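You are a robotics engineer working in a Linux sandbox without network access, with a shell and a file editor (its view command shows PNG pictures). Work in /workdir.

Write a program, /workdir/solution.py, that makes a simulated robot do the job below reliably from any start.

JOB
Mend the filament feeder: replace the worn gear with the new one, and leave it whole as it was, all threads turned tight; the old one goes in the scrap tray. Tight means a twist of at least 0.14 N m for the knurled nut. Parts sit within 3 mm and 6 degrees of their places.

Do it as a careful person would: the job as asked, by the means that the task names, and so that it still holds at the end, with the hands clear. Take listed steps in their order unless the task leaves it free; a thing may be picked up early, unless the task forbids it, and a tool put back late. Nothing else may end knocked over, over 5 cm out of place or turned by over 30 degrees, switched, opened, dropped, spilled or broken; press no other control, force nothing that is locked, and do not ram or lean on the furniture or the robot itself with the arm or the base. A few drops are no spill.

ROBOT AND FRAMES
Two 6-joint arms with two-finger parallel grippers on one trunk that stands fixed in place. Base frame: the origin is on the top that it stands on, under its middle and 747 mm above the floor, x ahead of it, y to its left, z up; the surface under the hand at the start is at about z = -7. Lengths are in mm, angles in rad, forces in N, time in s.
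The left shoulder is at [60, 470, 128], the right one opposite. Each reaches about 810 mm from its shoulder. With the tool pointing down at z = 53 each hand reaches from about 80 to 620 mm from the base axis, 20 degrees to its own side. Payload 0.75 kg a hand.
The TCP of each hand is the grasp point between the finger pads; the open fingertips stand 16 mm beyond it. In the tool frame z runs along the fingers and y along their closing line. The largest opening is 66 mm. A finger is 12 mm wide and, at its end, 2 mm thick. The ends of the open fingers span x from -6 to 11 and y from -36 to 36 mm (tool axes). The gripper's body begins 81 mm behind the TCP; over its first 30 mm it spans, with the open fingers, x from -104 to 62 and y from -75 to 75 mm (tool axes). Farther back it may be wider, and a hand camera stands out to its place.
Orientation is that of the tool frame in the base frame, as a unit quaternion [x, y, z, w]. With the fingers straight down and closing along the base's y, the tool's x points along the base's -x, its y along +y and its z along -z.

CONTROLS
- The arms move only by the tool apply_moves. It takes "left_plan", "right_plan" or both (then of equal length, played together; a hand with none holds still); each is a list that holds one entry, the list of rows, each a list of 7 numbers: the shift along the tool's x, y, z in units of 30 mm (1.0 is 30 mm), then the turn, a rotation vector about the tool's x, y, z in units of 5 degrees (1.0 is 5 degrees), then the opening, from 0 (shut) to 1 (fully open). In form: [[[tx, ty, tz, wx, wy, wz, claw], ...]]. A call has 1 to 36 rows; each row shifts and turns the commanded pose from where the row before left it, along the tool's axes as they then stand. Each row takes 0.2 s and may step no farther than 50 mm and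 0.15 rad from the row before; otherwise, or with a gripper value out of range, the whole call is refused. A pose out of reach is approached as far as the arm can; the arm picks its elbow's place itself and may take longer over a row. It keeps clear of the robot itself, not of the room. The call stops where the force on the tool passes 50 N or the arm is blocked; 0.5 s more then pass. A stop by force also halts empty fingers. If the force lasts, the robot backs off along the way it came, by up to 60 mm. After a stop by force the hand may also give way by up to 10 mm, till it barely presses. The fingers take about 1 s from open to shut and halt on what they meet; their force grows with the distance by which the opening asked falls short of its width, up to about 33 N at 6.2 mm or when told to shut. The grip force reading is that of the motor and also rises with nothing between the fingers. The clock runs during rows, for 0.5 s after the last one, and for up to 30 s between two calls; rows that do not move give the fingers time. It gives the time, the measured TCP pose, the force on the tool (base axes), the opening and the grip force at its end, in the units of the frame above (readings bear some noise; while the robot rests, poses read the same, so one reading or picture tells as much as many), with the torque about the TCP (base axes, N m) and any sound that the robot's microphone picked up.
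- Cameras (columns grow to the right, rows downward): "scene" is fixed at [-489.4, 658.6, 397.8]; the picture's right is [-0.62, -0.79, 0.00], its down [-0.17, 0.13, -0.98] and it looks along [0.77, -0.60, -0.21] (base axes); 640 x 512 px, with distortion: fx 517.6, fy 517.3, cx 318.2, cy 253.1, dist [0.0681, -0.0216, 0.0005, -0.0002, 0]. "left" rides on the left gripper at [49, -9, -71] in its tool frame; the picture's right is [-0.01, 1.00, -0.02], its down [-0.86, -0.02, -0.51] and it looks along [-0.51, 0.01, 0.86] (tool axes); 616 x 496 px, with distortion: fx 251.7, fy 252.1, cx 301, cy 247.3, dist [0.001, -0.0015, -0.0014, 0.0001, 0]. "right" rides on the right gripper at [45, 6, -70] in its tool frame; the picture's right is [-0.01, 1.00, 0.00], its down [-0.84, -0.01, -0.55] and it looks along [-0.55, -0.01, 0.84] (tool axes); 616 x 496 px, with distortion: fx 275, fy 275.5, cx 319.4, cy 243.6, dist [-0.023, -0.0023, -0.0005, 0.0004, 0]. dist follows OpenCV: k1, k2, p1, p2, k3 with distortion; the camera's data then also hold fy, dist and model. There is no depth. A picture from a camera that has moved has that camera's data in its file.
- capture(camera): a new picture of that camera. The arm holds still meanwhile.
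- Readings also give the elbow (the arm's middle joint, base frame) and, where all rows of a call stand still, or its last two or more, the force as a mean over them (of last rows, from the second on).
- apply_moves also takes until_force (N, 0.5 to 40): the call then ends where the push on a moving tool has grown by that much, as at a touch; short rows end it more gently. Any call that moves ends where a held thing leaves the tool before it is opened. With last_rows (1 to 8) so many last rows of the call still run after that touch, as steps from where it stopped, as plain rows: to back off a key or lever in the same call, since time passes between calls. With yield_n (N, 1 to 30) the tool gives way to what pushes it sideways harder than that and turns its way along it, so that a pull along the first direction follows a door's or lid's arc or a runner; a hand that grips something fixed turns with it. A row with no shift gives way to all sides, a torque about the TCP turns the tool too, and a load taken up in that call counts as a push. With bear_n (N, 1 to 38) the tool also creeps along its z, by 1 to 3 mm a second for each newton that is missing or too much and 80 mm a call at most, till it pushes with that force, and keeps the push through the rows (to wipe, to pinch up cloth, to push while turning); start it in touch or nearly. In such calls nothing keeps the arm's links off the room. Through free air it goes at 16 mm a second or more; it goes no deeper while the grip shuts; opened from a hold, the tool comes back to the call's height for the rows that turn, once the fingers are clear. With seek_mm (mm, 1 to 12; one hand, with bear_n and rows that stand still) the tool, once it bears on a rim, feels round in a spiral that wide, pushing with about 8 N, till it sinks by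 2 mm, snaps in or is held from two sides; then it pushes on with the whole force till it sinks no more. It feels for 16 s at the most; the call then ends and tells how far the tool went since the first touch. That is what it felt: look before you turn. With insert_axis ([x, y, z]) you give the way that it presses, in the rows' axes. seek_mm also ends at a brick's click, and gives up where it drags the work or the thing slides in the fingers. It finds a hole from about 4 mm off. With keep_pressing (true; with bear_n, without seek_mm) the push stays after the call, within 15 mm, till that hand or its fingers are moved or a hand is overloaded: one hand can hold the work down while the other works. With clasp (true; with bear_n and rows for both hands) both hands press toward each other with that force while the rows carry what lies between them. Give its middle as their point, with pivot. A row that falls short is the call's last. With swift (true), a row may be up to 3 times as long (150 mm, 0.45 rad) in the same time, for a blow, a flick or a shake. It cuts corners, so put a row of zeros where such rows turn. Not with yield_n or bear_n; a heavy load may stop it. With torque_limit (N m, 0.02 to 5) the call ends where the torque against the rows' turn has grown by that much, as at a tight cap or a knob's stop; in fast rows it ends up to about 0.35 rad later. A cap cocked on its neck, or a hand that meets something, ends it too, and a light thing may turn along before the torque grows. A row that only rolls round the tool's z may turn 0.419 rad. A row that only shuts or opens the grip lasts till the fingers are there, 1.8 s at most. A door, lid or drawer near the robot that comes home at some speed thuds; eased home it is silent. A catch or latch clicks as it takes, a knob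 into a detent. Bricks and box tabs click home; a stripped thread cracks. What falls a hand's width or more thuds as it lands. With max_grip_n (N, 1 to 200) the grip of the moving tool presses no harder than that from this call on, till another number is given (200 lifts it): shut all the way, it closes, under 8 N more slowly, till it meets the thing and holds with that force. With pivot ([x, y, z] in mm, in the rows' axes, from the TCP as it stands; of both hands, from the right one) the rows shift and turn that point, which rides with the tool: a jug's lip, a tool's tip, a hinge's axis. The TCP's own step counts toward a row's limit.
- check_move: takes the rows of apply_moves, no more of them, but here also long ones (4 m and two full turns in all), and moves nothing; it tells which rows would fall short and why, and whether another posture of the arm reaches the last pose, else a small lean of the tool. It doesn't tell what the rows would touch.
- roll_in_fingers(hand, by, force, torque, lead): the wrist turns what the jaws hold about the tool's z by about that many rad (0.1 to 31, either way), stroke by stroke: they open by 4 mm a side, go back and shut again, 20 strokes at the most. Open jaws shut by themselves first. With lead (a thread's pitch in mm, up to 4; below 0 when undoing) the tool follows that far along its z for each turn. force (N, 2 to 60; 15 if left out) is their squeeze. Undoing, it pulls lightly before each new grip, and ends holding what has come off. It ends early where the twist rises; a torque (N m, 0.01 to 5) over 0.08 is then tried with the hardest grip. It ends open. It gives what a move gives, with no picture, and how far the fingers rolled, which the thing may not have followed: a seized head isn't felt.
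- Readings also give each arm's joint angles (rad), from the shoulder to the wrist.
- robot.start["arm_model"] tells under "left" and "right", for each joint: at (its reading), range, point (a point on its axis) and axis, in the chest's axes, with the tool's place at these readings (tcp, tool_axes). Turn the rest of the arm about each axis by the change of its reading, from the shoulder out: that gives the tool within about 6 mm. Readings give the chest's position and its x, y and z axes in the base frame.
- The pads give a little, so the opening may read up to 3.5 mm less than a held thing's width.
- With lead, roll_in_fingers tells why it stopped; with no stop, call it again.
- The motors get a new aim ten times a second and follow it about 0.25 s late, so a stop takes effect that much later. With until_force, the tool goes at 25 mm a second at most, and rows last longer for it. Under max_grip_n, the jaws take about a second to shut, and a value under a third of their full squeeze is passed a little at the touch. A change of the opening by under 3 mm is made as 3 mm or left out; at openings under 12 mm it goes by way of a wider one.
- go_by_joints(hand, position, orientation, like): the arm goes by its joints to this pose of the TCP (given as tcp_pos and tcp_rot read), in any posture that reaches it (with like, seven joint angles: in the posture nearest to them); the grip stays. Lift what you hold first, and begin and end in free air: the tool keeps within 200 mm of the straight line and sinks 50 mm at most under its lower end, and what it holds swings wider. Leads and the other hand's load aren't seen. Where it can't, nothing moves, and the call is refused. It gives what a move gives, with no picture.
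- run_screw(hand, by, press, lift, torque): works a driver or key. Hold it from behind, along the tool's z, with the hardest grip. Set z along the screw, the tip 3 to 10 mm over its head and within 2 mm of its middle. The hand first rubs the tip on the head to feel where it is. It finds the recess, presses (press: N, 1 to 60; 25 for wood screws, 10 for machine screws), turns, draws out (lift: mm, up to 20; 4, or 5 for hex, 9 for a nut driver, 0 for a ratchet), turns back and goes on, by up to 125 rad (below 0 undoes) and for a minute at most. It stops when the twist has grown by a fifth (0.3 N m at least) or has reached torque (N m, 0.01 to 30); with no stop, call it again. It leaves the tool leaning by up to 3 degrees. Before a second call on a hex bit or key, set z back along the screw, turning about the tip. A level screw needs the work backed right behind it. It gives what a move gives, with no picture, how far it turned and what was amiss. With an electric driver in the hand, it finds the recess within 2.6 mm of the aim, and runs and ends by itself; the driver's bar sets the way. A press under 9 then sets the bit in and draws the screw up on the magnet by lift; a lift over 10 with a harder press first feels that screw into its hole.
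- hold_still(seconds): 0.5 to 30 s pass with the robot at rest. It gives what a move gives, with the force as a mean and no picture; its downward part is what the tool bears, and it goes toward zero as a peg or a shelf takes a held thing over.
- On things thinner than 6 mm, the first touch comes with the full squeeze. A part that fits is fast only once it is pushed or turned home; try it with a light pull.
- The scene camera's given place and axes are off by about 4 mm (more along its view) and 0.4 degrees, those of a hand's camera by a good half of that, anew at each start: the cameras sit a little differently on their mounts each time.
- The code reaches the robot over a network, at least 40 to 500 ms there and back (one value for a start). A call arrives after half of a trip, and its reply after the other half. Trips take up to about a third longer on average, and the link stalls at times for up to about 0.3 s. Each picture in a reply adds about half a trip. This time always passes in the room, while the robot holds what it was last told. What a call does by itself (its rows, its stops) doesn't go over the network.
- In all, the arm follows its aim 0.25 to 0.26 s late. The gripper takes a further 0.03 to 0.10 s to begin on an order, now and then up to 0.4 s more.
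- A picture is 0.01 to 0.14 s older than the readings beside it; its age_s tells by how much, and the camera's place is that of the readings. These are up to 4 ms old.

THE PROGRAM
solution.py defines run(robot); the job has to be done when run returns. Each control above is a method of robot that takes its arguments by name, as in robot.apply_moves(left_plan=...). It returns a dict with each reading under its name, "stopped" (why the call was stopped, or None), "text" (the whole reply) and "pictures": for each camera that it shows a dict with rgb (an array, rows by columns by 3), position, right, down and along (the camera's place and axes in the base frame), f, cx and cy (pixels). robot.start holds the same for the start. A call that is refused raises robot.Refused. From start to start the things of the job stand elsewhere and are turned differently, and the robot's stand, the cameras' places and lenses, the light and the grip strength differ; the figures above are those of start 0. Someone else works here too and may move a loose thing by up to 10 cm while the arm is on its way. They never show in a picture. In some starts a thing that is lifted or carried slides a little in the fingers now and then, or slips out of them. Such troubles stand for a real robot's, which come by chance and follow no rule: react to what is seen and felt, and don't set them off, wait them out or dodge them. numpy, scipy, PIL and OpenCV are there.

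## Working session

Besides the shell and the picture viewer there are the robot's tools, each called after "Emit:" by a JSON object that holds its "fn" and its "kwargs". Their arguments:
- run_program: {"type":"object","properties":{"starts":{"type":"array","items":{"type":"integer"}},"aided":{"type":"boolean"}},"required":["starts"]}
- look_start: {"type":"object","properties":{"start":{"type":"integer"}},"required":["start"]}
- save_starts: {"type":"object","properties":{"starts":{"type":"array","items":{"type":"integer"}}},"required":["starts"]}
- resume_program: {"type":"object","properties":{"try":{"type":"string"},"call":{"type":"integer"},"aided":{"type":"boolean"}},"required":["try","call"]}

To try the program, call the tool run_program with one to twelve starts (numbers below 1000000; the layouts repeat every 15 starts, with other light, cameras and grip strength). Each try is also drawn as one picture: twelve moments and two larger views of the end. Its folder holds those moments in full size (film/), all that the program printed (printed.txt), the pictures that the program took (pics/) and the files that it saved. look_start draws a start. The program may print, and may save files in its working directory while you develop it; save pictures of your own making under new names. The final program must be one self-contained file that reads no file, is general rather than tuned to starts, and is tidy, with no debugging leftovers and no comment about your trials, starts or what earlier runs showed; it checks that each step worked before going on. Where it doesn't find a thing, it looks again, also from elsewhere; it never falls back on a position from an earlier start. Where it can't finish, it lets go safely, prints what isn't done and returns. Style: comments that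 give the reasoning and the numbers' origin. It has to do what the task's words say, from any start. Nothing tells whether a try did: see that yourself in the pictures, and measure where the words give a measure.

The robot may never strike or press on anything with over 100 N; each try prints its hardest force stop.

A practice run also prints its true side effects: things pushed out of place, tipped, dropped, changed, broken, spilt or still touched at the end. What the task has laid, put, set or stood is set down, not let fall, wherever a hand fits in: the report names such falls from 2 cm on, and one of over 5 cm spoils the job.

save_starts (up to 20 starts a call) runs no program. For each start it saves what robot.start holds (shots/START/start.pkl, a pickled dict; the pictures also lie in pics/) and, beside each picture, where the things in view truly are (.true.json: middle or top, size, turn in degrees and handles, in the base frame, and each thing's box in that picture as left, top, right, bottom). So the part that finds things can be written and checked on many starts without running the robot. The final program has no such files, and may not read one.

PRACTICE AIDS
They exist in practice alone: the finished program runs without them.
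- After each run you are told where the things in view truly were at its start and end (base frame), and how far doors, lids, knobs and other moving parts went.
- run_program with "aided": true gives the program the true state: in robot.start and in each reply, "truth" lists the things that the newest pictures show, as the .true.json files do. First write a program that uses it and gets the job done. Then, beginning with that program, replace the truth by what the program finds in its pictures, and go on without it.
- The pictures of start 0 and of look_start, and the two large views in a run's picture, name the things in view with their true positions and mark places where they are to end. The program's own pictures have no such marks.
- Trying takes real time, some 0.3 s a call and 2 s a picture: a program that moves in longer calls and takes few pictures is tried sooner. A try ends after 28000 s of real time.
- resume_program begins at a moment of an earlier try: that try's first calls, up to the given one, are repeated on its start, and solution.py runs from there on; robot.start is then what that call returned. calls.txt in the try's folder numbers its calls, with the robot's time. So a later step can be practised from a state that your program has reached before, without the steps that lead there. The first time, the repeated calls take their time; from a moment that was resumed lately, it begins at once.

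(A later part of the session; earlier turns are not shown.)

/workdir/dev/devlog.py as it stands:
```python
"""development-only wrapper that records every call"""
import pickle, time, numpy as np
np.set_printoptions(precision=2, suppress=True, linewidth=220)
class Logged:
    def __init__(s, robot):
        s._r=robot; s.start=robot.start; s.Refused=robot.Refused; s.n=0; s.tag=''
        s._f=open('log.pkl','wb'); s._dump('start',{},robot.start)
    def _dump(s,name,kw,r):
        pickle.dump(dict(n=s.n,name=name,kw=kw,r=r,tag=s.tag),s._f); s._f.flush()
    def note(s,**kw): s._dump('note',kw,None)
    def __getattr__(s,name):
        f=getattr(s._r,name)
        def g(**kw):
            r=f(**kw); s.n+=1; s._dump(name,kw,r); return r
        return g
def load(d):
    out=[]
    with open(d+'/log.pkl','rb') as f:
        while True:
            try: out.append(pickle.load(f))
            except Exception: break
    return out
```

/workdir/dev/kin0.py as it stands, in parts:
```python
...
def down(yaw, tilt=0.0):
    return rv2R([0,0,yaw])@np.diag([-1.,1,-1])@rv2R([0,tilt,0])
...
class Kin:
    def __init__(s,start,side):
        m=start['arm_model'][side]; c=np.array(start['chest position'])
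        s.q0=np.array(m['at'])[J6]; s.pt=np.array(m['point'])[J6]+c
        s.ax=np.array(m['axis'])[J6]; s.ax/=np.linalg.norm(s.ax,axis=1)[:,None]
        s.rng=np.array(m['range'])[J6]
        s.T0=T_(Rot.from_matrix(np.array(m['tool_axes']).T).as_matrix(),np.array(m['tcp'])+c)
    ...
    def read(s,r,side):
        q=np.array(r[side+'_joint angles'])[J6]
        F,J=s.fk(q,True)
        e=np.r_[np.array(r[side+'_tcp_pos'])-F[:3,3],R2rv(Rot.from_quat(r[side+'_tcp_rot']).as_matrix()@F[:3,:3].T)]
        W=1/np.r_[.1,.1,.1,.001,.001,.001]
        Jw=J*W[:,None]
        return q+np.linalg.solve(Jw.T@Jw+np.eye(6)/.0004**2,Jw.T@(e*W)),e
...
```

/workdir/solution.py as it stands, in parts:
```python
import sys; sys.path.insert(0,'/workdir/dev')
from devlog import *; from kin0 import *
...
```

View /tmp/a.png

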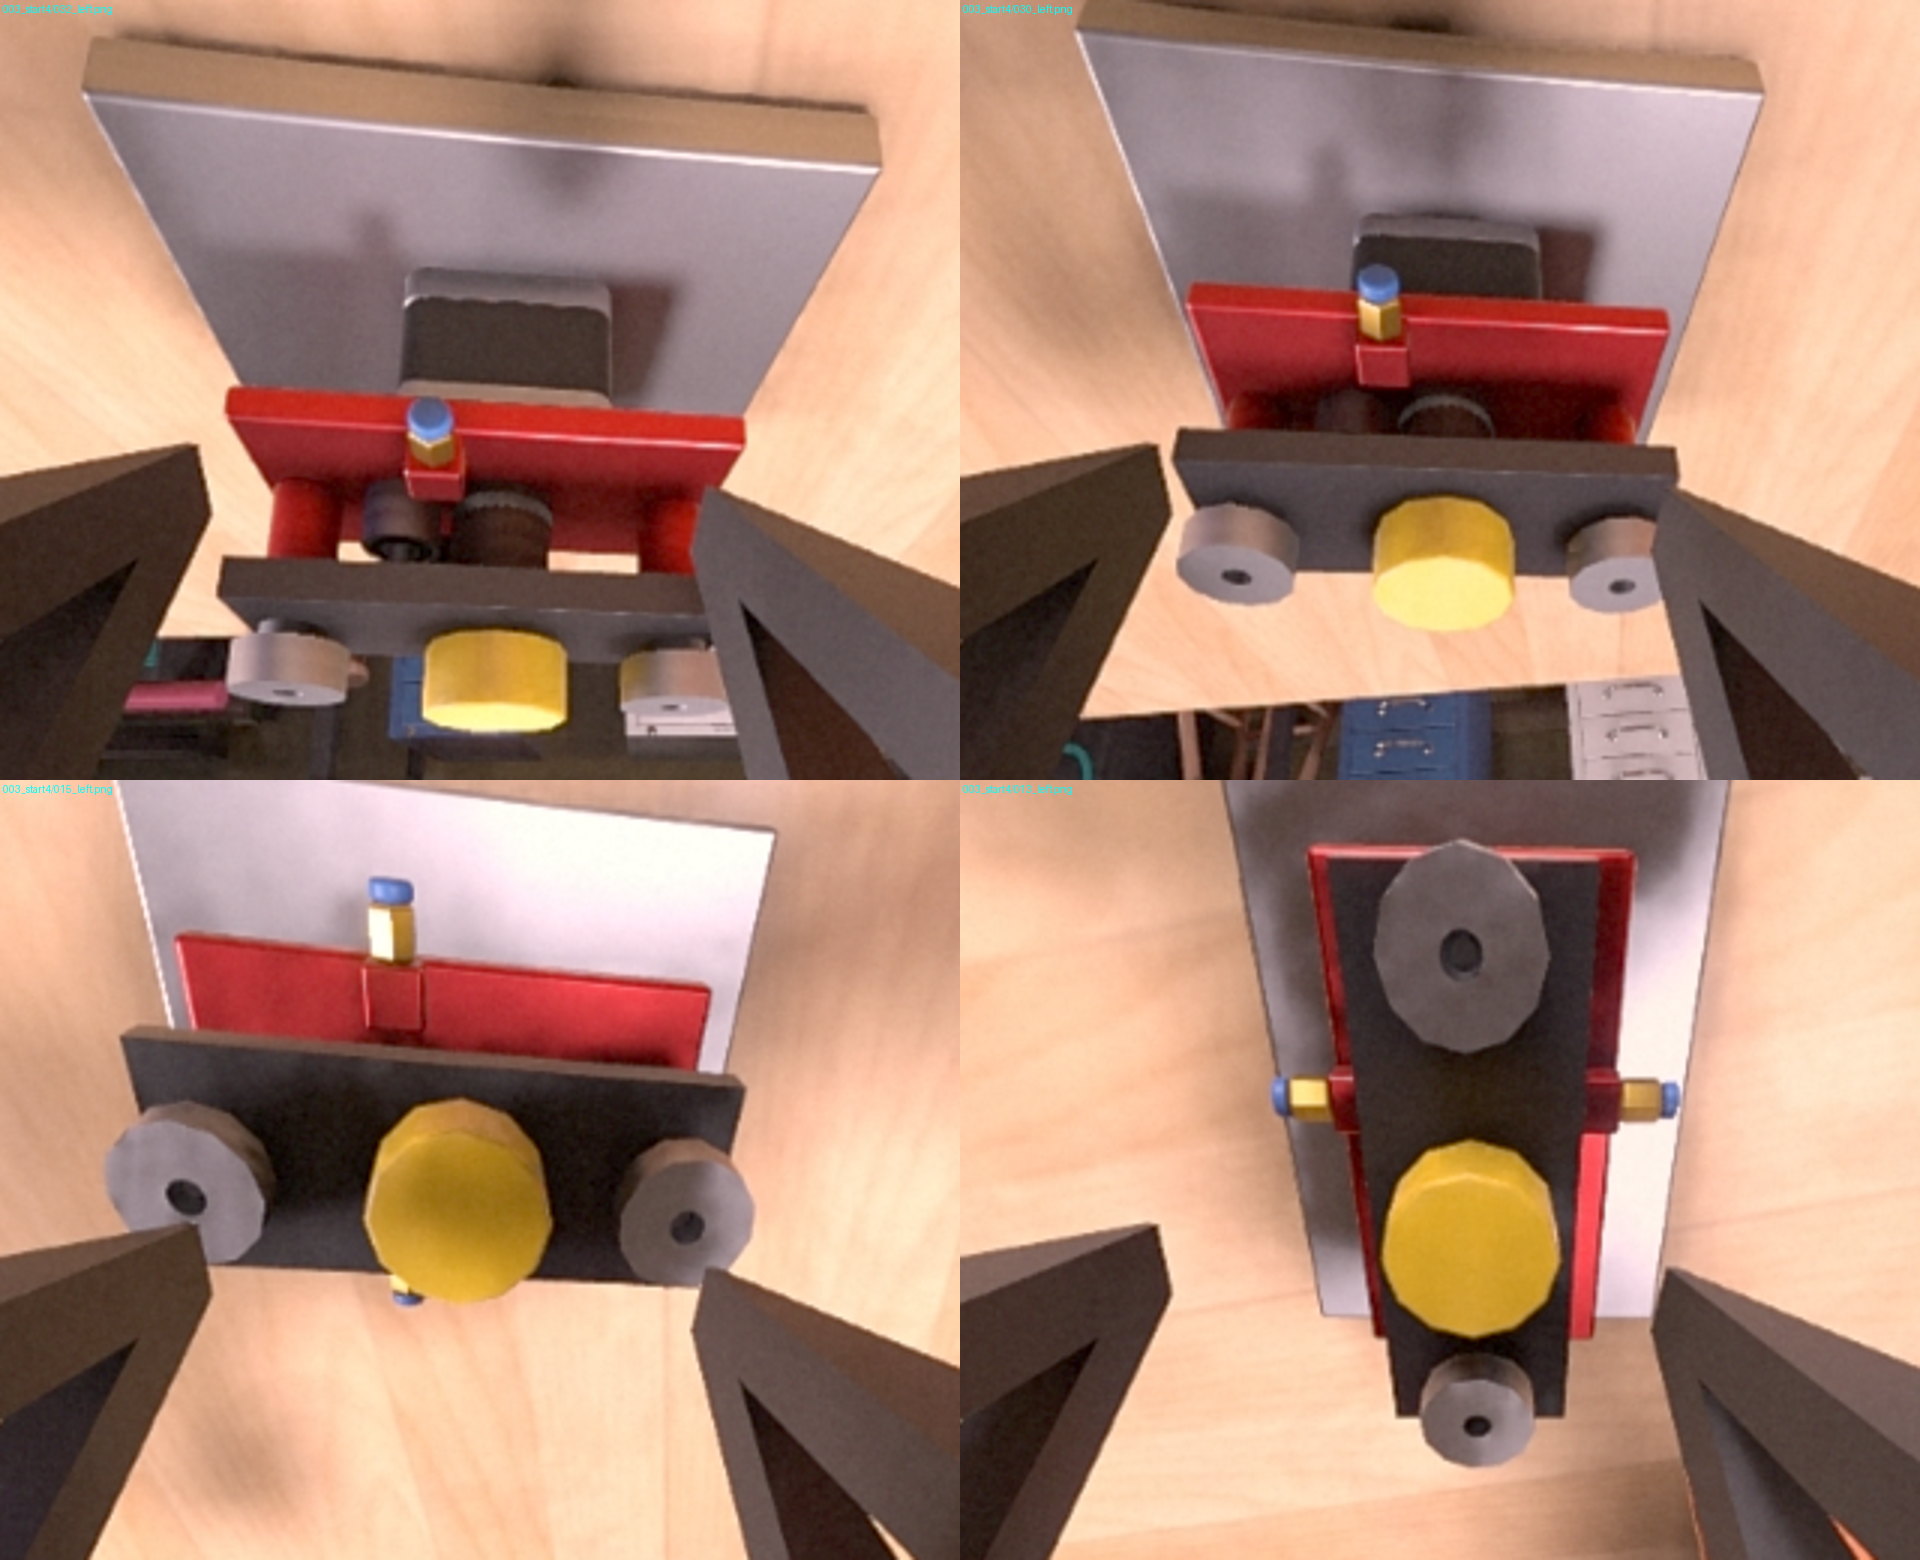

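```bash
mkdir -p /workdir/src; cd /workdir; cat > src/10_geom.py <<'EOF'
import cv2
import numpy as np
from scipy.spatial.transform import Rotation

# ---------------------------------------------------------------------------
# Geometry. Poses are 4x4 matrices; lengths are mm and angles rad.
# ---------------------------------------------------------------------------

norm = np.linalg.norm
UP = np.array([0.0, 0.0, 1.0])


def turn(vector):
    return cv2.Rodrigues(np.asarray(vector, float))[0]


def turn_of(matrix):
    return Rotation.from_matrix(matrix[:3, :3]).as_rotvec()


def pose(place=(0, 0, 0), rotation=None):
    out = np.eye(4)
    out[:3, 3] = place
    if rotation is not None:
        out[:3, :3] = rotation
    return out


def upright(place, yaw=0.0):
    return pose(place, turn([0, 0, yaw]))


def fingers_down(place, yaw, pitch=0.0):
    """A tool pose. The hand camera faces along yaw; pitch > 0 makes it look more steeply down."""
    return pose(place, turn([0, 0, yaw]) @ np.diag([-1.0, 1, -1]) @ turn([0, pitch, 0]))


def inverse(frame):
    return pose(-frame[:3, :3].T @ frame[:3, 3], frame[:3, :3].T)


def apply(frame, points):
    return np.asarray(points, float) @ frame[:3, :3].T + frame[:3, 3]


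def shifted(frame, by):
    return pose(frame[:3, 3] + by, frame[:3, :3])


def nudge(step):
    """The pose of a small step: three shifts, then a rotation vector."""
    return pose(step[:3], turn(step[3:6]))


def step_of(frame):
    return np.r_[frame[:3, 3], turn_of(frame)]


def gap(start, goal):
    """Shift and turn from one pose to another, in the axes that both are given in."""
    return np.r_[goal[:3, 3] - start[:3, 3], turn_of(goal[:3, :3] @ start[:3, :3].T)]


def yaw_of(frame):
    """Heading from the y axis, which is level both for upright parts and for the tool."""
    return np.arctan2(-frame[0, 1], frame[1, 1])


def wrap(angle, period=2 * np.pi):
    return (angle + period / 2) % period - period / 2


def heading(yaw):
    return np.array([np.cos(yaw), np.sin(yaw), 0.0])


EOF
cat > src/20_shapes.py <<'EOF'
# ---------------------------------------------------------------------------
# Shapes: sets of convex prisms whose edges are matched to the pictures.
# ---------------------------------------------------------------------------

class Prism:
    """A convex outline (anticlockwise) drawn from low to high along z, with points along its edges.

    The upright edges of a smooth prism show only where they are its contour."""

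    def __init__(self, outline, low, high, smooth=False, frame=None, spacing=2.0, weight=1.0):
        outline = np.asarray(outline, float)
        sides = np.roll(outline, -1, 0) - outline
        lengths = norm(sides, axis=1)
        along = np.c_[sides / lengths[:, None], np.zeros(len(sides))]
        outward = np.cross(along, UP)
        rows = []
        for i, corner in enumerate(outline):
            count = max(1, round(lengths[i] / spacing))
            for share in (np.arange(count) + 0.5) / count:
                xy = corner + share * sides[i]
                rows.append([*xy, high, *along[i], *outward[i], *UP, 0])
                rows.append([*xy, low, *along[i], *outward[i], *-UP, 0])
            count = max(1, round((high - low) / spacing))
            for share in (np.arange(count) + 0.5) / count:
                rows.append([*corner, low + share * (high - low), *UP, *outward[i], *outward[i - 1], smooth])
        rows = np.array(rows)
        frame = np.eye(4) if frame is None else frame
        self.points = apply(frame, rows[:, :3])
        self.tangents, self.face_a, self.face_b = (rows[:, k:k + 3] @ frame[:3, :3].T for k in (3, 6, 9))
        self.smooth = rows[:, 12] > 0
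        self.weights = np.full(len(rows), weight)
        self.normals = np.vstack([outward, UP, -UP]) @ frame[:3, :3].T
        self.offsets = np.r_[(outward[:, :2] * outline).sum(1), high, -low] + self.normals @ frame[:3, 3]
        self.corners = apply(frame, [[*xy, z] for xy in outline for z in (low, high)])


def box(length, width, low, high, x=0.0, y=0.0, **more):
    corners = np.array([[1, 1], [-1, 1], [-1, -1], [1, -1]]) * [length / 2, width / 2]
    return Prism(corners + [x, y], low, high, **more)


def drum(radius, low, high, x=0.0, sides=24, **more):
    angles = np.arange(sides) * 2 * np.pi / sides
    return Prism(np.c_[x + radius * np.cos(angles), radius * np.sin(angles)], low, high, smooth=True, **more)


class Shape:
    def __init__(self, *prisms):
        self.prisms = prisms
        for name in ("points", "tangents", "face_a", "face_b", "smooth", "weights", "normals", "offsets"):
            setattr(self, name, np.concatenate([getattr(p, name) for p in prisms]))
        self.first_face = np.cumsum([0] + [len(p.offsets) for p in prisms[:-1]])

    def hides(self, eye, points):
        """Which points have one of the prisms between them and the eye."""
        rays = eye - points
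        reach = norm(rays, axis=1, keepdims=True)
        slope = (rays / reach) @ self.normals.T + 1e-12
        # The prisms are shrunk by a hair, so that none hides its own edges.
        cross = (self.offsets - 0.05 - points @ self.normals.T) / slope
        enter = np.maximum.reduceat(np.where(slope < 0, cross, 0), self.first_face, axis=1)
        leave = np.minimum.reduceat(np.where(slope > 0, cross, reach), self.first_face, axis=1)
        return (leave > np.maximum(enter, 0)).any(1)

    def edges_seen_from(self, eye):
        rays = eye - self.points
        a, b = (rays * self.face_a).sum(1) > 0, (rays * self.face_b).sum(1) > 0
        index = np.flatnonzero(np.where(self.smooth, a != b, a | b) & (self.weights > 0))
        return index[~self.hides(eye, self.points[index])]


EOF
cat > dev/v0.py <<'EOF'
exec(open('/workdir/src/10_geom.py').read()); exec(open('/workdir/src/20_shapes.py').read())
import sys; sys.path.insert(0,'/workdir/dev')
from devlog import *
class View:
    def __init__(s,p):
        s.rgb=p['rgb']; s.img=cv2.GaussianBlur(s.rgb.astype(np.float32),(0,0),0.6)
        s.f=np.array([p['f'],p.get('fy',p['f'])]); s.c=np.array([p['cx'],p['cy']]); s.dist=np.array(p.get('dist',[0]*5),float)
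        s.read=pose(p['position'],Rotation.from_matrix(np.array([p['right'],p['down'],p['along']]).T).as_matrix())
    def project(s,P):
        x,y=P[...,0]/P[...,2],P[...,1]/P[...,2]; r=x*x+y*y; k1,k2,p1,p2,k3=s.dist
        g=1+r*(k1+r*(k2+r*k3))
        return np.stack([x*g+2*p1*x*y+p2*(r+2*x*x),y*g+p1*(r+2*y*y)+2*p2*x*y],-1)*s.f+s.c
    def cands(s,uv,n,R,K=4):
        st=np.arange(-R-1,R+1.01,0.5); t=np.c_[-n[:,1],n[:,0]]
        pr=0
        for o in (-1,0,1):
            g=(uv[:,None]+o*t[:,None]+st[None,:,None]*n[:,None]).astype(np.float32)
            pr=pr+cv2.remap(s.img,g[...,0],g[...,1],cv2.INTER_CUBIC,borderMode=cv2.BORDER_REPLICATE)/3
        G=norm(pr[:,2:]-pr[:,:-2],axis=2); a,b,c=G[:,:-2],G[:,1:-1],G[:,2:]
        pk=np.where((b>a)&(b>=c),b,0); pos=st[2:-2]+0.25*(a-c)/np.minimum(a-2*b+c,-1e-6)
        i=np.argsort(-pk,1)[:,:K]
        return np.take_along_axis(pos,i,1).clip(-R-1,R+1),np.take_along_axis(pk,i,1)
def match(v,sh,M,R,mask=None):
    idx=sh.edges_seen_from(np.linalg.inv(M)[:3,3])
    uv=v.project(apply(M,sh.points[idx])); t=v.project(apply(M,sh.points[idx]+0.2*sh.tangents[idx]))-uv
    l=norm(t,axis=1); n=np.c_[t[:,1],-t[:,0]]/l[:,None]
    h,w=v.rgb.shape[:2]
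    ok=(uv>3).all(1)&(uv<[w-4,h-4]).all(1)
    if mask is not None: ok&=mask[uv[:,1].astype(int).clip(0,h-1),uv[:,0].astype(int).clip(0,w-1)]==0
    idx,uv,n,l=idx[ok],uv[ok],n[ok],l[ok]
    d,g=v.cands(uv,n,R)
    return idx,uv,n,d,g,np.minimum(1,l/0.3)
def soft(d,g,cur,sig):
    w=np.clip((g-3)/15,0,1)*np.exp(-0.5*((d-cur[:,None])/sig)**2)
    W=w.sum(1); return (w*d).sum(1)/(W+1e-9),W/(W+0.3)
def fit(v,sh,M,sched=((8,4),(5,2),(3,1.2),(3,0.7)),mask=None):
    for R,sig in sched:
        idx,uv,n,d,g,l=match(v,sh,M,R,mask); P=sh.points[idx]
        f=lambda M:((v.project(apply(M,P))-uv)*n).sum(1)
        for it in range(5):
            cur=f(M); tgt,w=soft(d,g,cur,sig); w=w*l*sh.weights[idx]
            J=np.stack([(f(M@nudge(e*1e-4))-cur)/1e-4 for e in np.eye(6)],1)
            M=M@nudge(np.linalg.solve(J.T@(J*w[:,None])+np.diag([1,1,1,3e3,3e3,3e3]),J.T@(w*(tgt-cur))))
    return M,w.sum()/(l*sh.weights[idx]).sum(),np.sqrt((w*(tgt-cur)**2).sum()/w.sum())
def coarse(v,sh,M,R=45,mask=None):
    idx,uv,n,d,g,l=match(v,sh,M,1,mask)
    gx=cv2.Sobel(v.img,-1,1,0)/8; gy=cv2.Sobel(v.img,-1,0,1)/8
    E=[]
    for k in range(8):
        a=k*np.pi/8; e=norm(gx*np.cos(a)+gy*np.sin(a),axis=2)-norm(-gx*np.sin(a)+gy*np.cos(a),axis=2)
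        E.append(np.pad(cv2.GaussianBlur(np.clip(e/12,0,1).astype(np.float32),(0,0),1.5),R))
    k=np.round(np.arctan2(n[:,1],n[:,0])/(np.pi/8)).astype(int)%8
    S=0
    for (u,w_),kk,ll in zip(np.round(uv).astype(int),k,l): S=S+ll*E[kk][w_:w_+2*R+1,u:u+2*R+1]
    j,i=np.unravel_index(S.argmax(),S.shape); z=apply(M,sh.points[idx])[:,2].mean()
    return pose([(i-R)*z/v.f[0],(j-R)*z/v.f[1],0])@M
def draw(v,items,crop=None,sc=3,gam=0.7):
    im=(255*(v.rgb/255.)**gam).astype(np.uint8)
    l,t,r,b=crop or (0,0,im.shape[1],im.shape[0])
    im=cv2.resize(im[t:b,l:r],None,fx=sc,fy=sc,interpolation=cv2.INTER_CUBIC)
    for (sh,M),col in zip(items,[(0,255,0),(0,255,255),(255,0,255),(255,255,0)]*3):
        idx=sh.edges_seen_from(np.linalg.inv(M)[:3,3])
        for p in v.project(apply(M,sh.points[idx])):
            q=(p-[l,t]+0.5)*sc-0.5
            if np.abs(q).max()<1e4: cv2.circle(im,(int(round(q[0])),int(round(q[1]))),1,col,-1)
    return im
def save(ims,cols,out='/tmp/a.png'):
    h=max(i.shape[0] for i in ims); w=max(i.shape[1] for i in ims)
    W=np.zeros((h*((len(ims)+cols-1)//cols),w*cols,3),np.uint8)
    for i,im in enumerate(ims): W[i//cols*h:i//cols*h+im.shape[0],i%cols*w:i%cols*w+im.shape[1]]=im
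    cv2.imwrite(out,W[...,::-1])
EOF
cat > dev/cal1.py <<'EOF'
exec(open('/workdir/dev/v0.py').read())
P0=dict(fw=100,fh=12,rl=96,rw=56,r0=46,r1=54,cl=94,cw=36,c0=76,c1=84,kx=2,kr=13.7,k0=87,k1=101,nx=38,nr=10.75,n0=89,n1=97,ndz=0.5,hr=2.7,bx=-9,bw=10,b0=16,b1=28,bz=62,m1=46,fz=58,f1=40,f0=37,fr=3.5,cx=0,cy=0)
def model(p):
    globals().update({'_'+k:v for k,v in p.items()})
    pr=[box(130,_fw,0,_fh),box(42,42,_fh,_r0,x=2,weight=0),box(_rl,_rw,_r0,_r1),box(_cl,_cw,_c0,_c1,x=_cx,y=_cy),drum(_kr,_k0,_k1,x=_kx,sides=40)]
    for g in (-1,1):
        dz=_ndz*(g>0)
        pr+=[drum(7,_r1,_c0,x=g*_nx,weight=0),drum(_nr,_n0+dz,_n1+dz,x=g*_nx,sides=32),drum(_hr,_n1+dz-1,_n1+dz,x=g*_nx,sides=12),box(_bw,_b1-_b0,_r1,_bz,x=_bx,y=g*(_b0+_b1)/2),
             drum(_fr,_f0,_f1,sides=12,frame=pose([_bx,0,_fz],turn([-g*np.pi/2,0,0]))),drum(3.7,_b1,_f0,sides=12,weight=0,frame=pose([_bx,0,_fz],turn([-g*np.pi/2,0,0])))]
    pr+=[drum(10.7,_r1,_c0,x=2,weight=0),drum(8,_r1,_r1+12,x=-18.5,weight=0)]
    return Shape(*pr)
if __name__=='__main__':
    L=load('runs/003_start4'); s=0.962
    F=upright([151,99,-8],np.radians(81))@np.diag([s,s,s,1])
    sh=model(P0); V=[];Ms=[]
    mask=np.zeros((496,616),np.uint8)
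    cv2.fillPoly(mask,[np.array([[0,210],[190,172],[196,205],[60,496],[0,496]]),np.array([[350,186],[616,250],[616,496],[420,496],[346,215]])],1)
    for e in [e for e in L if e['name']=='capture']:
        v=View(e['r']['pictures']['left']); M=inverse(v.read)@F
        M=coarse(v,sh,M,mask=mask); M,q,r=fit(v,sh,M,mask=mask)
        C=F@np.linalg.inv(M); g=gap(v.read,C); print(e['n'],round(q,2),round(r,2),g[:3],np.degrees(g[3:]))
        V.append(v);Ms.append(M)
    pickle.dump((V,Ms,mask),open('/tmp/c1.pkl','wb'))
    save([draw(V[i],[(sh,Ms[i])],(120,10,440,290),2.5) for i in (12,11,5,4)],2)
EOF
python3 dev/cal1.py
```

```text
3 0.64 0.52 [1.44 1.71 0.08] [ 1.49 -1.41 -0.74]
5 0.63 0.45 [ 1.53  1.95 -0.87] [ 1.58 -1.26 -0.99]
7 0.61 0.42 [ 1.64  2.57 -1.57] [ 1.57 -1.06 -1.17]
9 0.63 0.48 [-0.68  0.62 -2.21] [ 1.47 -1.1  -1.13]
11 0.6 0.5 [-1.   -1.59 -1.47] [ 0.87 -1.19 -1.23]
13 0.6 0.42 [ 1.67  2.57 -1.33] [ 1.56 -1.06 -1.2 ]
15 0.63 0.55 [3.83 3.05 0.29] [ 1.49 -1.27 -1.24]
17 0.6 0.46 [5.37 1.72 0.97] [ 1.38 -1.77 -1.16]
19 0.6 0.41 [ 1.55  2.47 -1.7 ] [ 1.58 -1.07 -1.17]
21 0.6 0.48 [-1.88  2.76 -1.83] [ 1.57 -2.46 -1.16]
23 0.62 0.5 [-0.34  2.67 -0.32] [ 1.56 -1.25 -1.35]
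25 0.59 0.49 [ 0.76  3.66 -0.21] [ 0.5  -1.63 -1.37]
27 0.59 0.43 [1.22 3.13 0.71] [ 0.31 -0.96 -1.68]
29 0.58 0.49 [ 0.64  2.15 -1.27] [ 1.45 -1.48 -1.  ]
31 0.6 0.43 [ 1.54  2.54 -1.59] [ 1.63 -1.04 -1.22]
37 0.6 0.43 [ 1.82  2.29 -1.29] [ 1.6  -1.04 -1.18]
44 0.6 0.43 [ 1.59  2.38 -1.41] [ 1.6  -1.04 -1.2 ]
50 0.6 0.42 [ 1.89  2.42 -1.39] [ 1.58 -1.05 -1.22]
57 0.6 0.43 [ 1.76  2.49 -1.41] [ 1.59 -1.07 -1.24]
63 0.6 0.43 [ 1.59  2.49 -1.27] [ 1.6  -1.06 -1.21]
70 0.61 0.41 [ 1.71  2.65 -1.36] [ 1.55 -1.09 -1.22]
76 0.6 0.42 [ 1.63  2.45 -1.45] [ 1.59 -1.06 -1.17]
83 0.61 0.43 [ 1.66  2.36 -1.51] [ 1.58 -1.07 -1.18]
89 0.6 0.42 [ 1.56  2.27 -1.48] [ 1.58 -1.07 -1.21]
96 0.6 0.41 [ 1.52  2.54 -1.32] [ 1.56 -1.09 -1.19]
102 0.61 0.4 [ 1.67  2.33 -1.22] [ 1.58 -1.07 -1.22]
109 0.61 0.42 [ 1.58  2.33 -1.49] [ 1.58 -1.09 -1.22]
```

View /tmp/a.png

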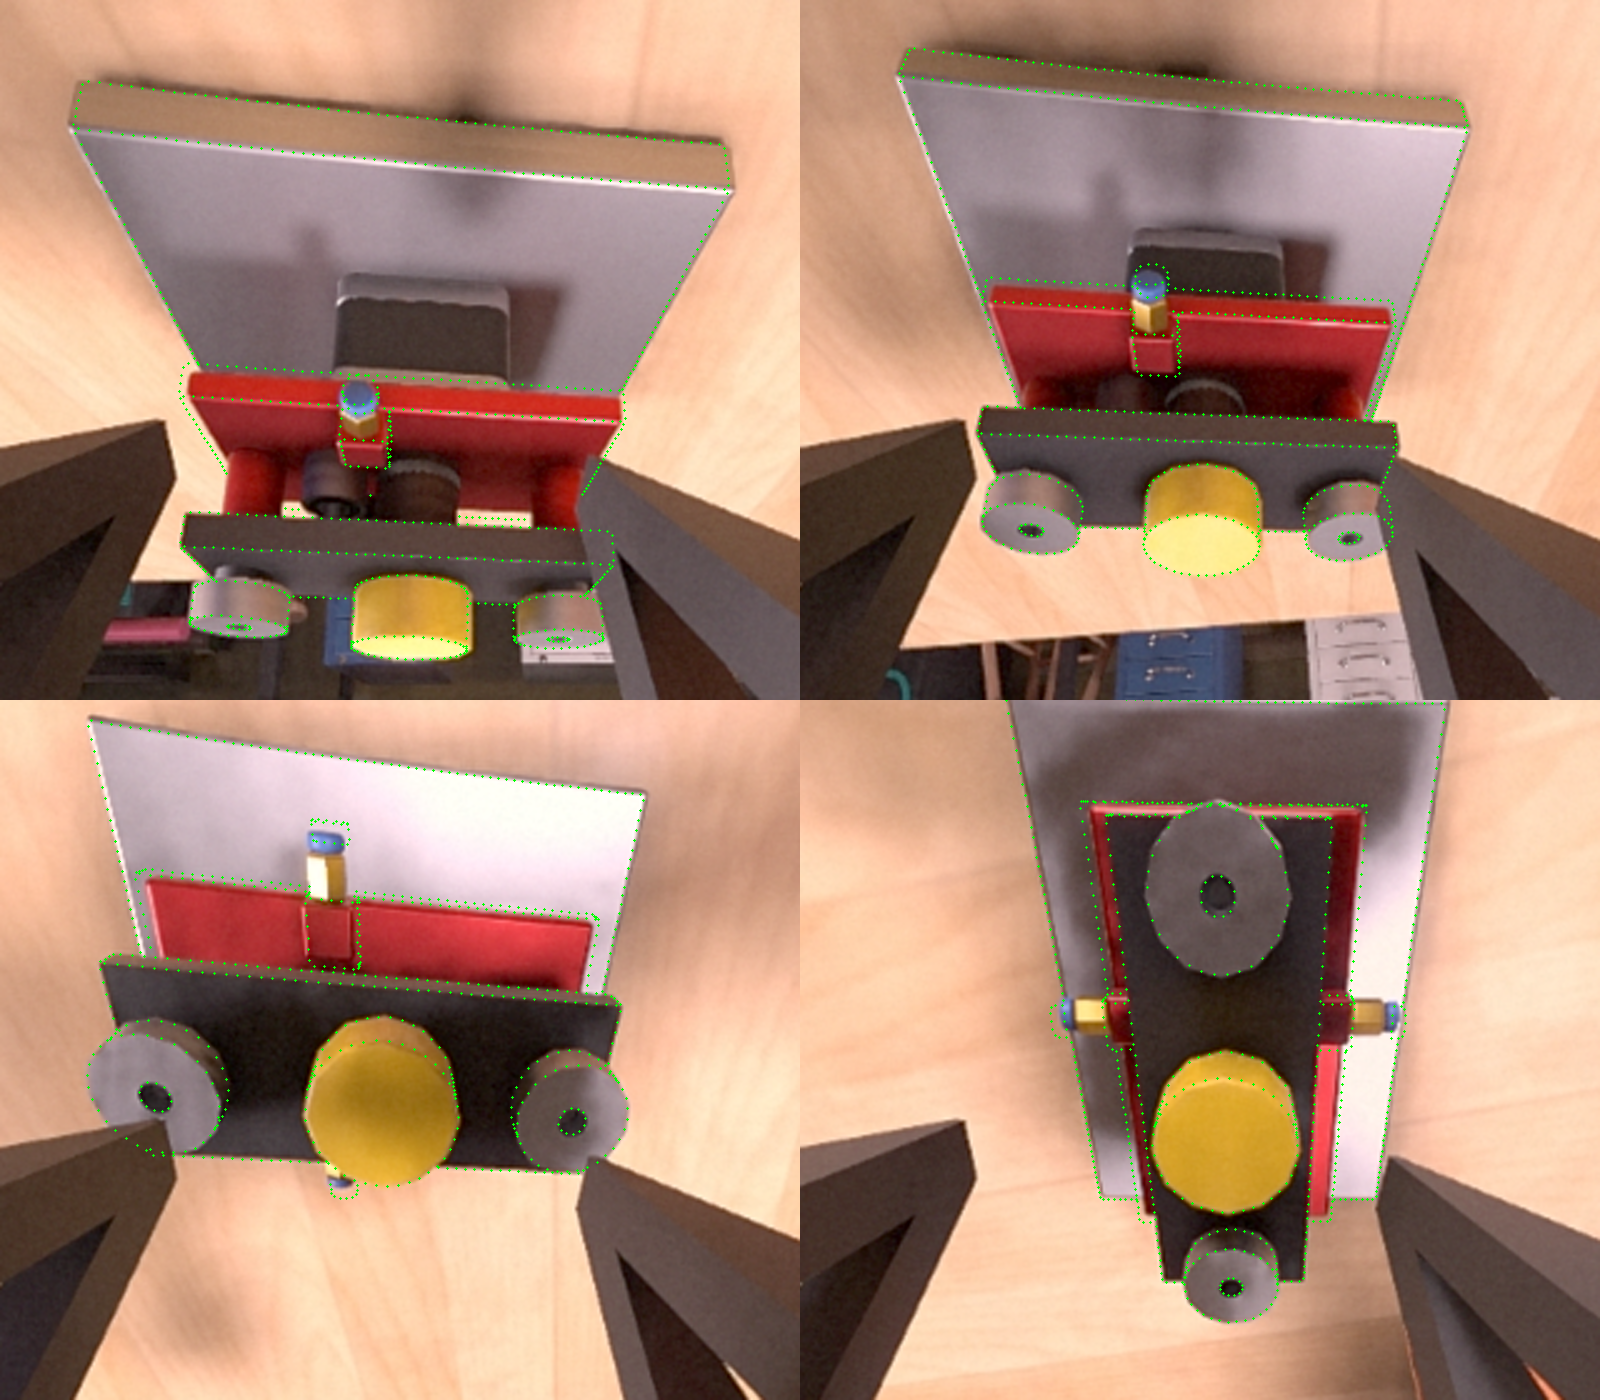

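```bash
cd /workdir; cat >> dev/v0.py <<'EOF'
def bundle(model,P0,V,Ms,masks,sched=((5,2),(4,1.5),(3,1),(3,.7),(3,.7)),free=None):
    keys=free or list(P0); p={k:v+0.0013 for k,v in P0.items()}; nk=len(keys)
    for R,sig in sched:
      for rep in range(2):
        sh=model(p); dP=[]
        for k in keys:
            s2=model({**p,k:p[k]+1e-5}); dP.append((s2.points-sh.points)/1e-5)
        H=np.eye(nk)*0.3; B=np.zeros(nk); keep=[]; tot=0;n_=0;ee=0
        for v,M,mask in zip(V,Ms,masks):
            idx,uv,n,d,g,l=match(v,sh,M,R,mask); P=sh.points[idx]
            f=lambda M,P:((v.project(apply(M,P))-uv)*n).sum(1)
            cur=f(M,P); tgt,w=soft(d,g,cur,sig); w=w*l*sh.weights[idx]
            J=np.stack([f(M@nudge(e*1e-4),P)/1e-4 for e in np.eye(6)],1)
            K=np.stack([f(M,P+1e-3*x[idx])/1e-3 for x in dP],1)
            A=np.linalg.inv(J.T@(J*w[:,None])+np.eye(6)*1e-3); C=J.T@(K*w[:,None]); b=J.T@(w*tgt)
            H+=K.T@(K*w[:,None])-C.T@A@C; B+=K.T@(w*tgt)-C.T@A@b; keep.append((A,C,b)); tot+=w.sum(); n_+=(l*sh.weights[idx]).sum(); ee+=(w*tgt**2).sum()
        dp=np.linalg.solve(H,B)
        for i,(A,C,b) in enumerate(keep): Ms[i]=Ms[i]@nudge(A@(b-C@dp))
        for k,x in zip(keys,dp): p[k]+=x
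    print('q',tot/n_,'rms',np.sqrt(ee/tot)); print({k:round(float(p[k]),2) for k in keys})
    return p
EOF
cat > dev/cal2.py <<'EOF'
__name__='x'; exec(open('/workdir/dev/cal1.py').read())
V,Ms,mask=pickle.load(open('/tmp/c1.pkl','rb'))
P0.update(rl=94,rw=52,b1=26,f0=34,f1=37,bx=-9.5,bw=9)
V=V[:15];Ms=Ms[:15]
for gam in (1,2.2):
    for v in V: v.img=cv2.GaussianBlur(255*(v.rgb.astype(np.float32)/255)**gam,(0,0),0.6)
    p=bundle(model,P0,V,Ms,[mask]*15)
L=load('runs/003_start2'); s=0.987
F=upright([309,-21,-9],np.radians(-59))@np.diag([s,s,s,1])
sh=model(p); V=[];Ms=[]
for e in [e for e in L if e['name']=='capture'][:15]:
    v=View(e['r']['pictures']['right']); M=inverse(v.read)@F
    M=coarse(v,sh,M); M,q,r=fit(v,sh,M)
    C=F@np.linalg.inv(M); g=gap(v.read,C); print(e['n'],round(q,2),round(r,2),g[:3],np.degrees(g[3:]))
    V.append(v);Ms.append(M)
P0['ndz']=-.7
p=bundle(model,P0,V,Ms,[None]*15)
save([draw(V[i],[(model(p),Ms[i])],(150,10,470,290),2) for i in (0,2,4,7,11,13)],3)
EOF
python3 dev/cal2.py
```

```text
Traceback (most recent call last):
  File "/workdir/dev/cal2.py", line 7, in <module>
    p=bundle(model,P0,V,Ms,[mask]*15)
  File "<string>", line 78, in bundle
ValueError: operands could not be broadcast together with shapes (3576,3) (3600,3) 
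```

View /tmp/a.png

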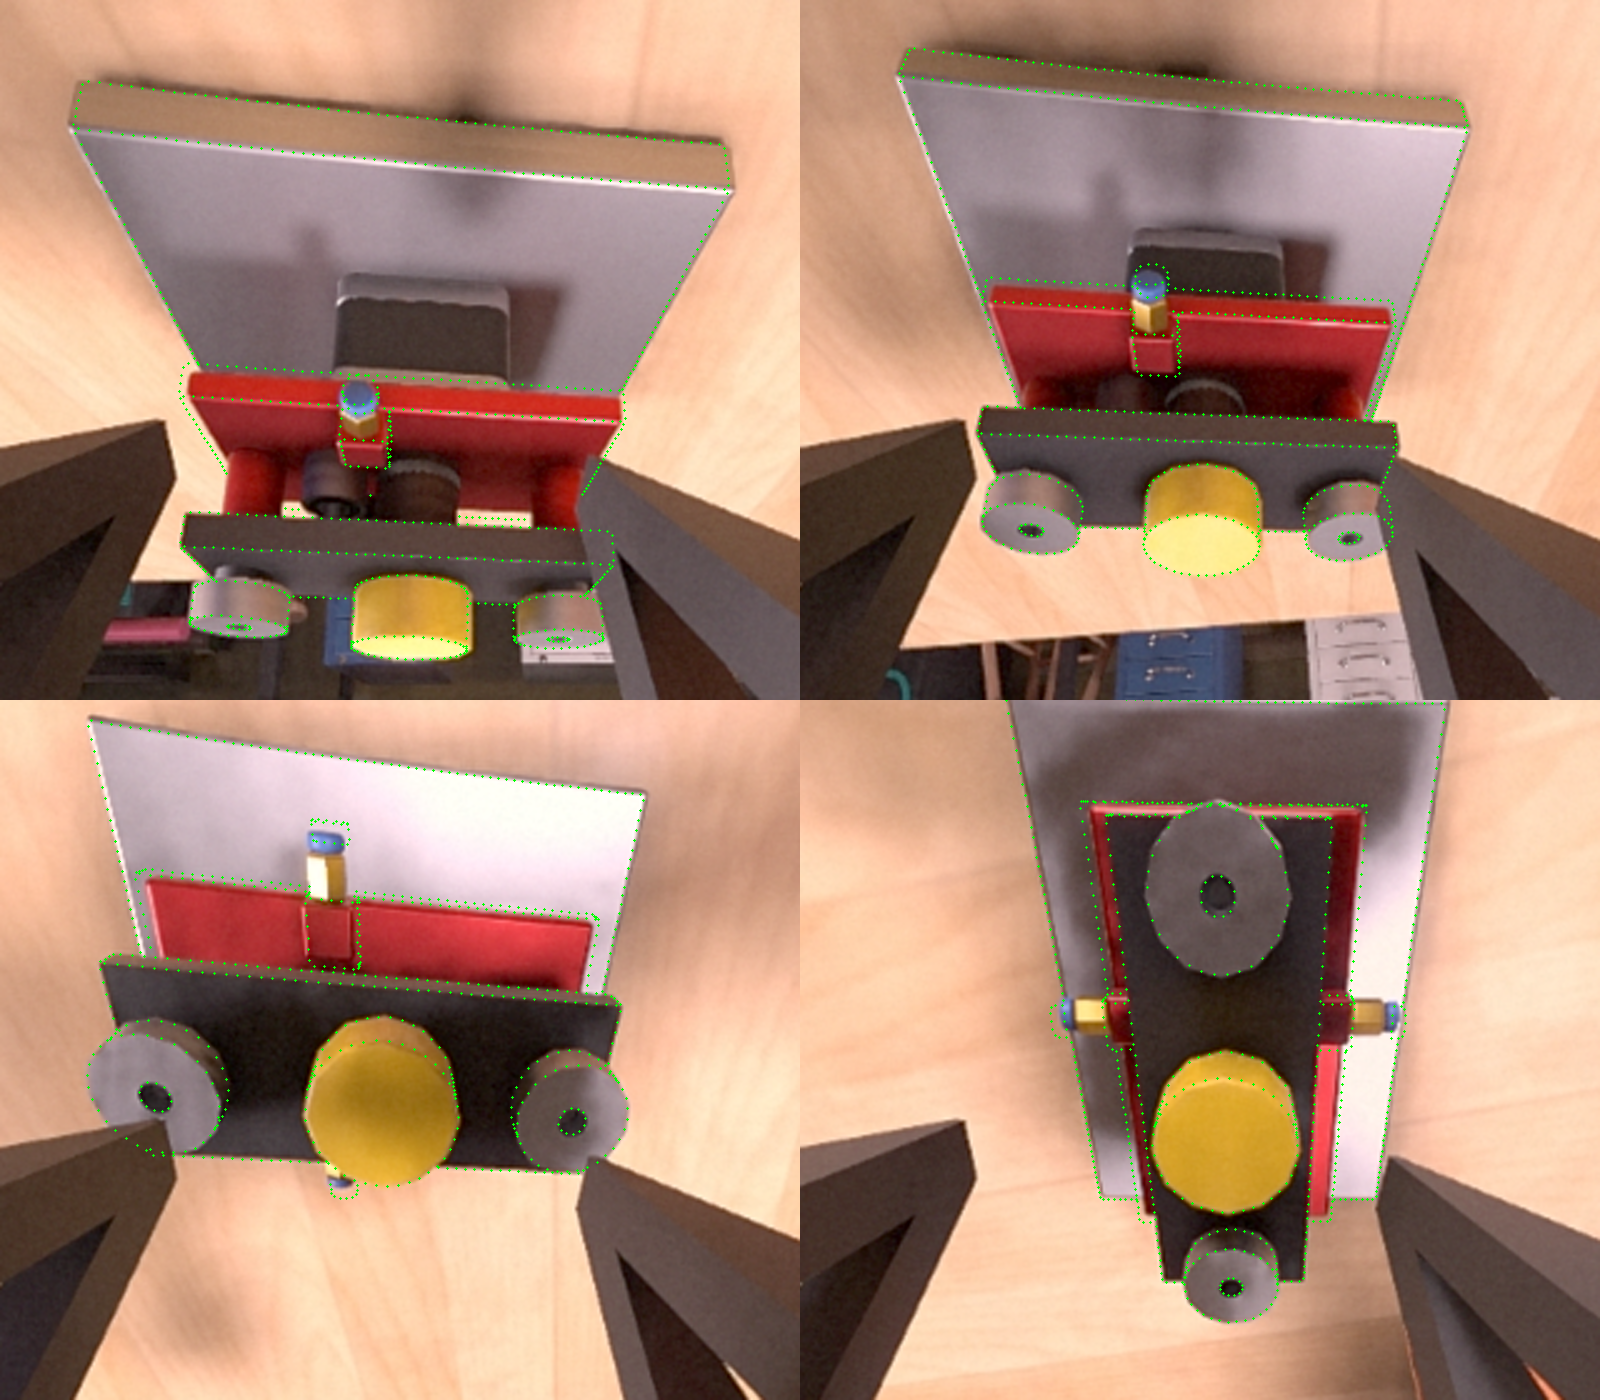

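```bash
cd /workdir; sed -i 's/v+0.0013 for/v+np.random.uniform(0,.02) for/' dev/v0.py; python3 dev/cal2.py
```

```text
q 0.7158259830057274 rms 0.3142689638440444
{'fw': 100.54, 'fh': 12.47, 'rl': 95.01, 'rw': 54.1, 'r0': 45.88, 'r1': 53.01, 'cl': 96.03, 'cw': 36.81, 'c0': 75.0, 'c1': 82.94, 'kx': 1.97, 'kr': 14.08, 'k0': 86.05, 'k1': 100.09, 'nx': 38.94, 'nr': 11.12, 'n0': 87.09, 'n1': 96.38, 'ndz': 0.56, 'hr': 2.87, 'bx': -10.19, 'bw': 9.27, 'b0': 15.42, 'b1': 27.44, 'bz': 61.18, 'm1': 46.01, 'fz': 56.45, 'f1': 38.74, 'f0': 35.57, 'fr': 3.37, 'cx': -0.02, 'cy': 0.02}
q 0.6446679567440147 rms 0.35966203167795757
{'fw': 100.39, 'fh': 12.51, 'rl': 94.35, 'rw': 54.46, 'r0': 45.69, 'r1': 53.04, 'cl': 96.16, 'cw': 37.02, 'c0': 74.83, 'c1': 82.66, 'kx': 1.91, 'kr': 13.93, 'k0': 85.78, 'k1': 99.78, 'nx': 38.99, 'nr': 11.09, 'n0': 86.82, 'n1': 96.0, 'ndz': 0.59, 'hr': 2.98, 'bx': -10.07, 'bw': 9.15, 'b0': 17.71, 'b1': 27.27, 'bz': 61.01, 'm1': 46.01, 'fz': 56.59, 'f1': 36.14, 'f0': 34.98, 'fr': 3.33, 'cx': 0.02, 'cy': 0.02}
3 0.7 0.36 [-3.28  4.74 -0.73] [-1.49 -3.03 -2.18]
5 0.68 0.41 [-2.78  3.68 -2.27] [-1.56 -3.12 -1.56]
7 0.64 0.47 [-2.14  3.33 -2.81] [-1.52 -3.03 -1.2 ]
9 0.63 0.54 [-2.04  3.59 -1.23] [-1.41 -2.93 -1.3 ]
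11 0.68 0.41 [-1.8   3.72  0.41] [-1.13 -2.92 -1.26]
13 0.63 0.47 [-2.31  3.18 -2.9 ] [-1.48 -2.99 -1.16]
15 0.63 0.46 [-2.93  3.96 -4.33] [-1.86 -3.21 -1.33]
17 0.67 0.45 [-4.03  4.17 -4.88] [-1.78 -3.61 -1.22]
19 0.64 0.47 [-2.29  3.37 -2.9 ] [-1.54 -3.02 -1.24]
21 0.71 0.39 [-2.59  4.34 -2.55] [-1.35 -3.17 -2.06]
23 0.69 0.37 [-3.72  4.66 -2.93] [-1.67 -2.9  -2.59]
25 0.55 0.53 [-4.03  5.69  0.22] [ 0.3  -1.59  0.51]
27 0.46 0.53 [-6.4   6.77 -0.2 ] [ 0.91 -0.78  2.13]
29 0.56 0.4 [-2.86  3.57 -2.29] [-0.37 -2.91 -0.62]
31 0.63 0.55 [-3.09  4.66 -2.12] [-1.   -3.79 -0.9 ]
q 0.6648980400857444 rms 0.36490429504968697
{'fw': 99.23, 'fh': 13.47, 'rl': 93.55, 'rw': 53.66, 'r0': 46.49, 'r1': 53.82, 'cl': 95.47, 'cw': 36.52, 'c0': 75.92, 'c1': 83.93, 'kx': 1.98, 'kr': 13.92, 'k0': 87.04, 'k1': 100.91, 'nx': 38.68, 'nr': 11.07, 'n0': 89.1, 'n1': 98.26, 'ndz': -1.06, 'hr': 2.9, 'bx': -10.06, 'bw': 9.68, 'b0': 14.82, 'b1': 26.93, 'bz': 62.72, 'm1': 46.0, 'fz': 57.9, 'f1': 35.41, 'f0': 34.55, 'fr': 3.44, 'cx': 0.03, 'cy': -0.01}
```

```bash
cd /workdir; python3 -c "
import json,numpy as np,collections
D=collections.defaultdict(list)
for s in range(15):
    t=json.load(open(f'shots/{s}/pics/000_scene.true.json'))['things']
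    b=t[0]; k=sum(b['size'][:2])/230; z=b['foot_top_z'][0]; a=np.radians(b['yaw'])
    for o in t:
        if 'centre' in o and o['name'] in ('feeder body','idler bearing','feeder cover','knurled nut','feed knob','worn gear','new gear'):
            d=np.array(o['centre'])-b['centre']; n=o['name']
            if n=='knurled nut':
                print(s,'nut',round((o['yaw']-b['yaw'])%360),np.round((np.array(o['foot_top_z'])-z)/k,1).mean(),end='; ')
                if o['yaw']!=b['yaw']: continue
            D[n].append(np.r_[o['size'],np.array(o['foot_top_z'])-z,abs(d[0]*np.cos(a)+d[1]*np.sin(a))]/k)
print()
for n,v in D.items(): print(n,np.mean(v,0).round(2))
"
cat > dev/cal2.py <<'EOF'
__name__='x'; exec(open('/workdir/dev/cal1.py').read().replace('box(130,_fw,0,_fh)','box(_fl,_fw,_fb,_fh)'))
V,Ms,mask=pickle.load(open('/tmp/c1.pkl','rb'))
P0.update(rl=93,rw=53,b1=26.5,f0=35,f1=38,bx=-10,bw=9,fl=129,fb=0,fw=99,n0=88,fz=57,b0=15)
V=V[:15];Ms=Ms[:15]; free=[k for k in P0 if k not in('nx','c1','m1')]
p=bundle(model,P0,V,Ms,[mask]*15,free=free)
L=load('runs/003_start2'); s=0.987
F=upright([309,-21,-9],np.radians(-59))@np.diag([s,s,s,1])
sh=model(p); V=[];Ms=[]
for e in [e for e in L if e['name']=='capture'][:15]:
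    v=View(e['r']['pictures']['right']); M=inverse(v.read)@F
    M=coarse(v,sh,M); M,q,r=fit(v,sh,M)
    V.append(v);Ms.append(M)
P0.update(ndz=-.7,n0=88.7,n1=97.7)
p=bundle(model,P0,V,Ms,[None]*15,free=free)
EOF
python3 dev/cal2.py
```

```text
0 nut 91 89.69999999999999; 0 nut 122 90.69999999999999; 1 nut 0 90.25; 1 nut 189 90.75; 2 nut 133 91.69999999999999; 2 nut 0 90.69999999999999; 3 nut 0 90.25; 3 nut 172 91.80000000000001; 4 nut 0 90.05; 4 nut 262 90.55; 5 nut 109 91.1; 5 nut 0 90.1; 6 nut 145 92.25; 6 nut 0 90.6; 7 nut 0 89.9; 8 nut 0 90.55; 8 nut 98 91.55; 9 nut 221 92.0; 9 nut 104 90.94999999999999; 10 nut 211 91.30000000000001; 10 nut 0 90.25; 11 nut 0 90.1; 11 nut 202 90.6; 12 nut 221 91.35; 12 nut 356 90.8; 13 nut 0 89.94999999999999; 13 nut 0 89.94999999999999; 14 nut 155 91.9; 14 nut 263 91.35; 
feeder body [130.01  99.99  97.05   0.    96.84   0.  ]
new gear [ 21.46  21.46  20.19   4.2   24.07 129.1 ]
feeder cover [93.96 36.05  8.08 75.87 83.89  0.  ]
feed knob [ 27.96  27.96  14.05  86.9  100.89   2.05]
idler bearing [16.09 16.09 12.15 53.89 65.88 18.44]
knurled nut [22.05 22.05 13.03 83.71 96.74 38.14]
worn gear [21.46 21.46 20.21 53.88 73.87  2.1 ]
q 0.7165768500259302 rms 0.3137358726200173
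{'fw': 97.99, 'fh': 15.37, 'rl': 92.17, 'rw': 52.8, 'r0': 47.94, 'r1': 54.98, 'cl': 93.73, 'cw': 35.94, 'c0': 76.29, 'kx': 1.93, 'kr': 13.74, 'k0': 87.05, 'k1': 100.73, 'nr': 10.86, 'n0': 88.07, 'n1': 97.12, 'ndz': 0.53, 'hr': 2.81, 'bx': -9.92, 'bw': 9.06, 'b0': 15.0, 'b1': 26.81, 'bz': 62.83, 'fz': 58.18, 'f1': 37.82, 'f0': 35.15, 'fr': 3.29, 'cx': -0.01, 'cy': 0.02, 'fl': 126.78, 'fb': 3.21}
q 0.6715626074108522 rms 0.36975755220925255
{'fw': 98.31, 'fh': 13.64, 'rl': 92.78, 'rw': 52.91, 'r0': 46.32, 'r1': 53.83, 'cl': 93.86, 'cw': 35.9, 'c0': 76.16, 'kx': 1.95, 'kr': 13.68, 'k0': 87.07, 'k1': 100.7, 'nr': 10.88, 'n0': 89.09, 'n1': 98.1, 'ndz': -1.04, 'hr': 2.85, 'bx': -9.94, 'bw': 9.63, 'b0': 17.32, 'b1': 26.57, 'bz': 62.8, 'fz': 57.89, 'f1': 37.75, 'f0': 35.17, 'fr': 3.49, 'cx': 0.02, 'cy': -0.01, 'fl': 128.52, 'fb': -0.99}
```

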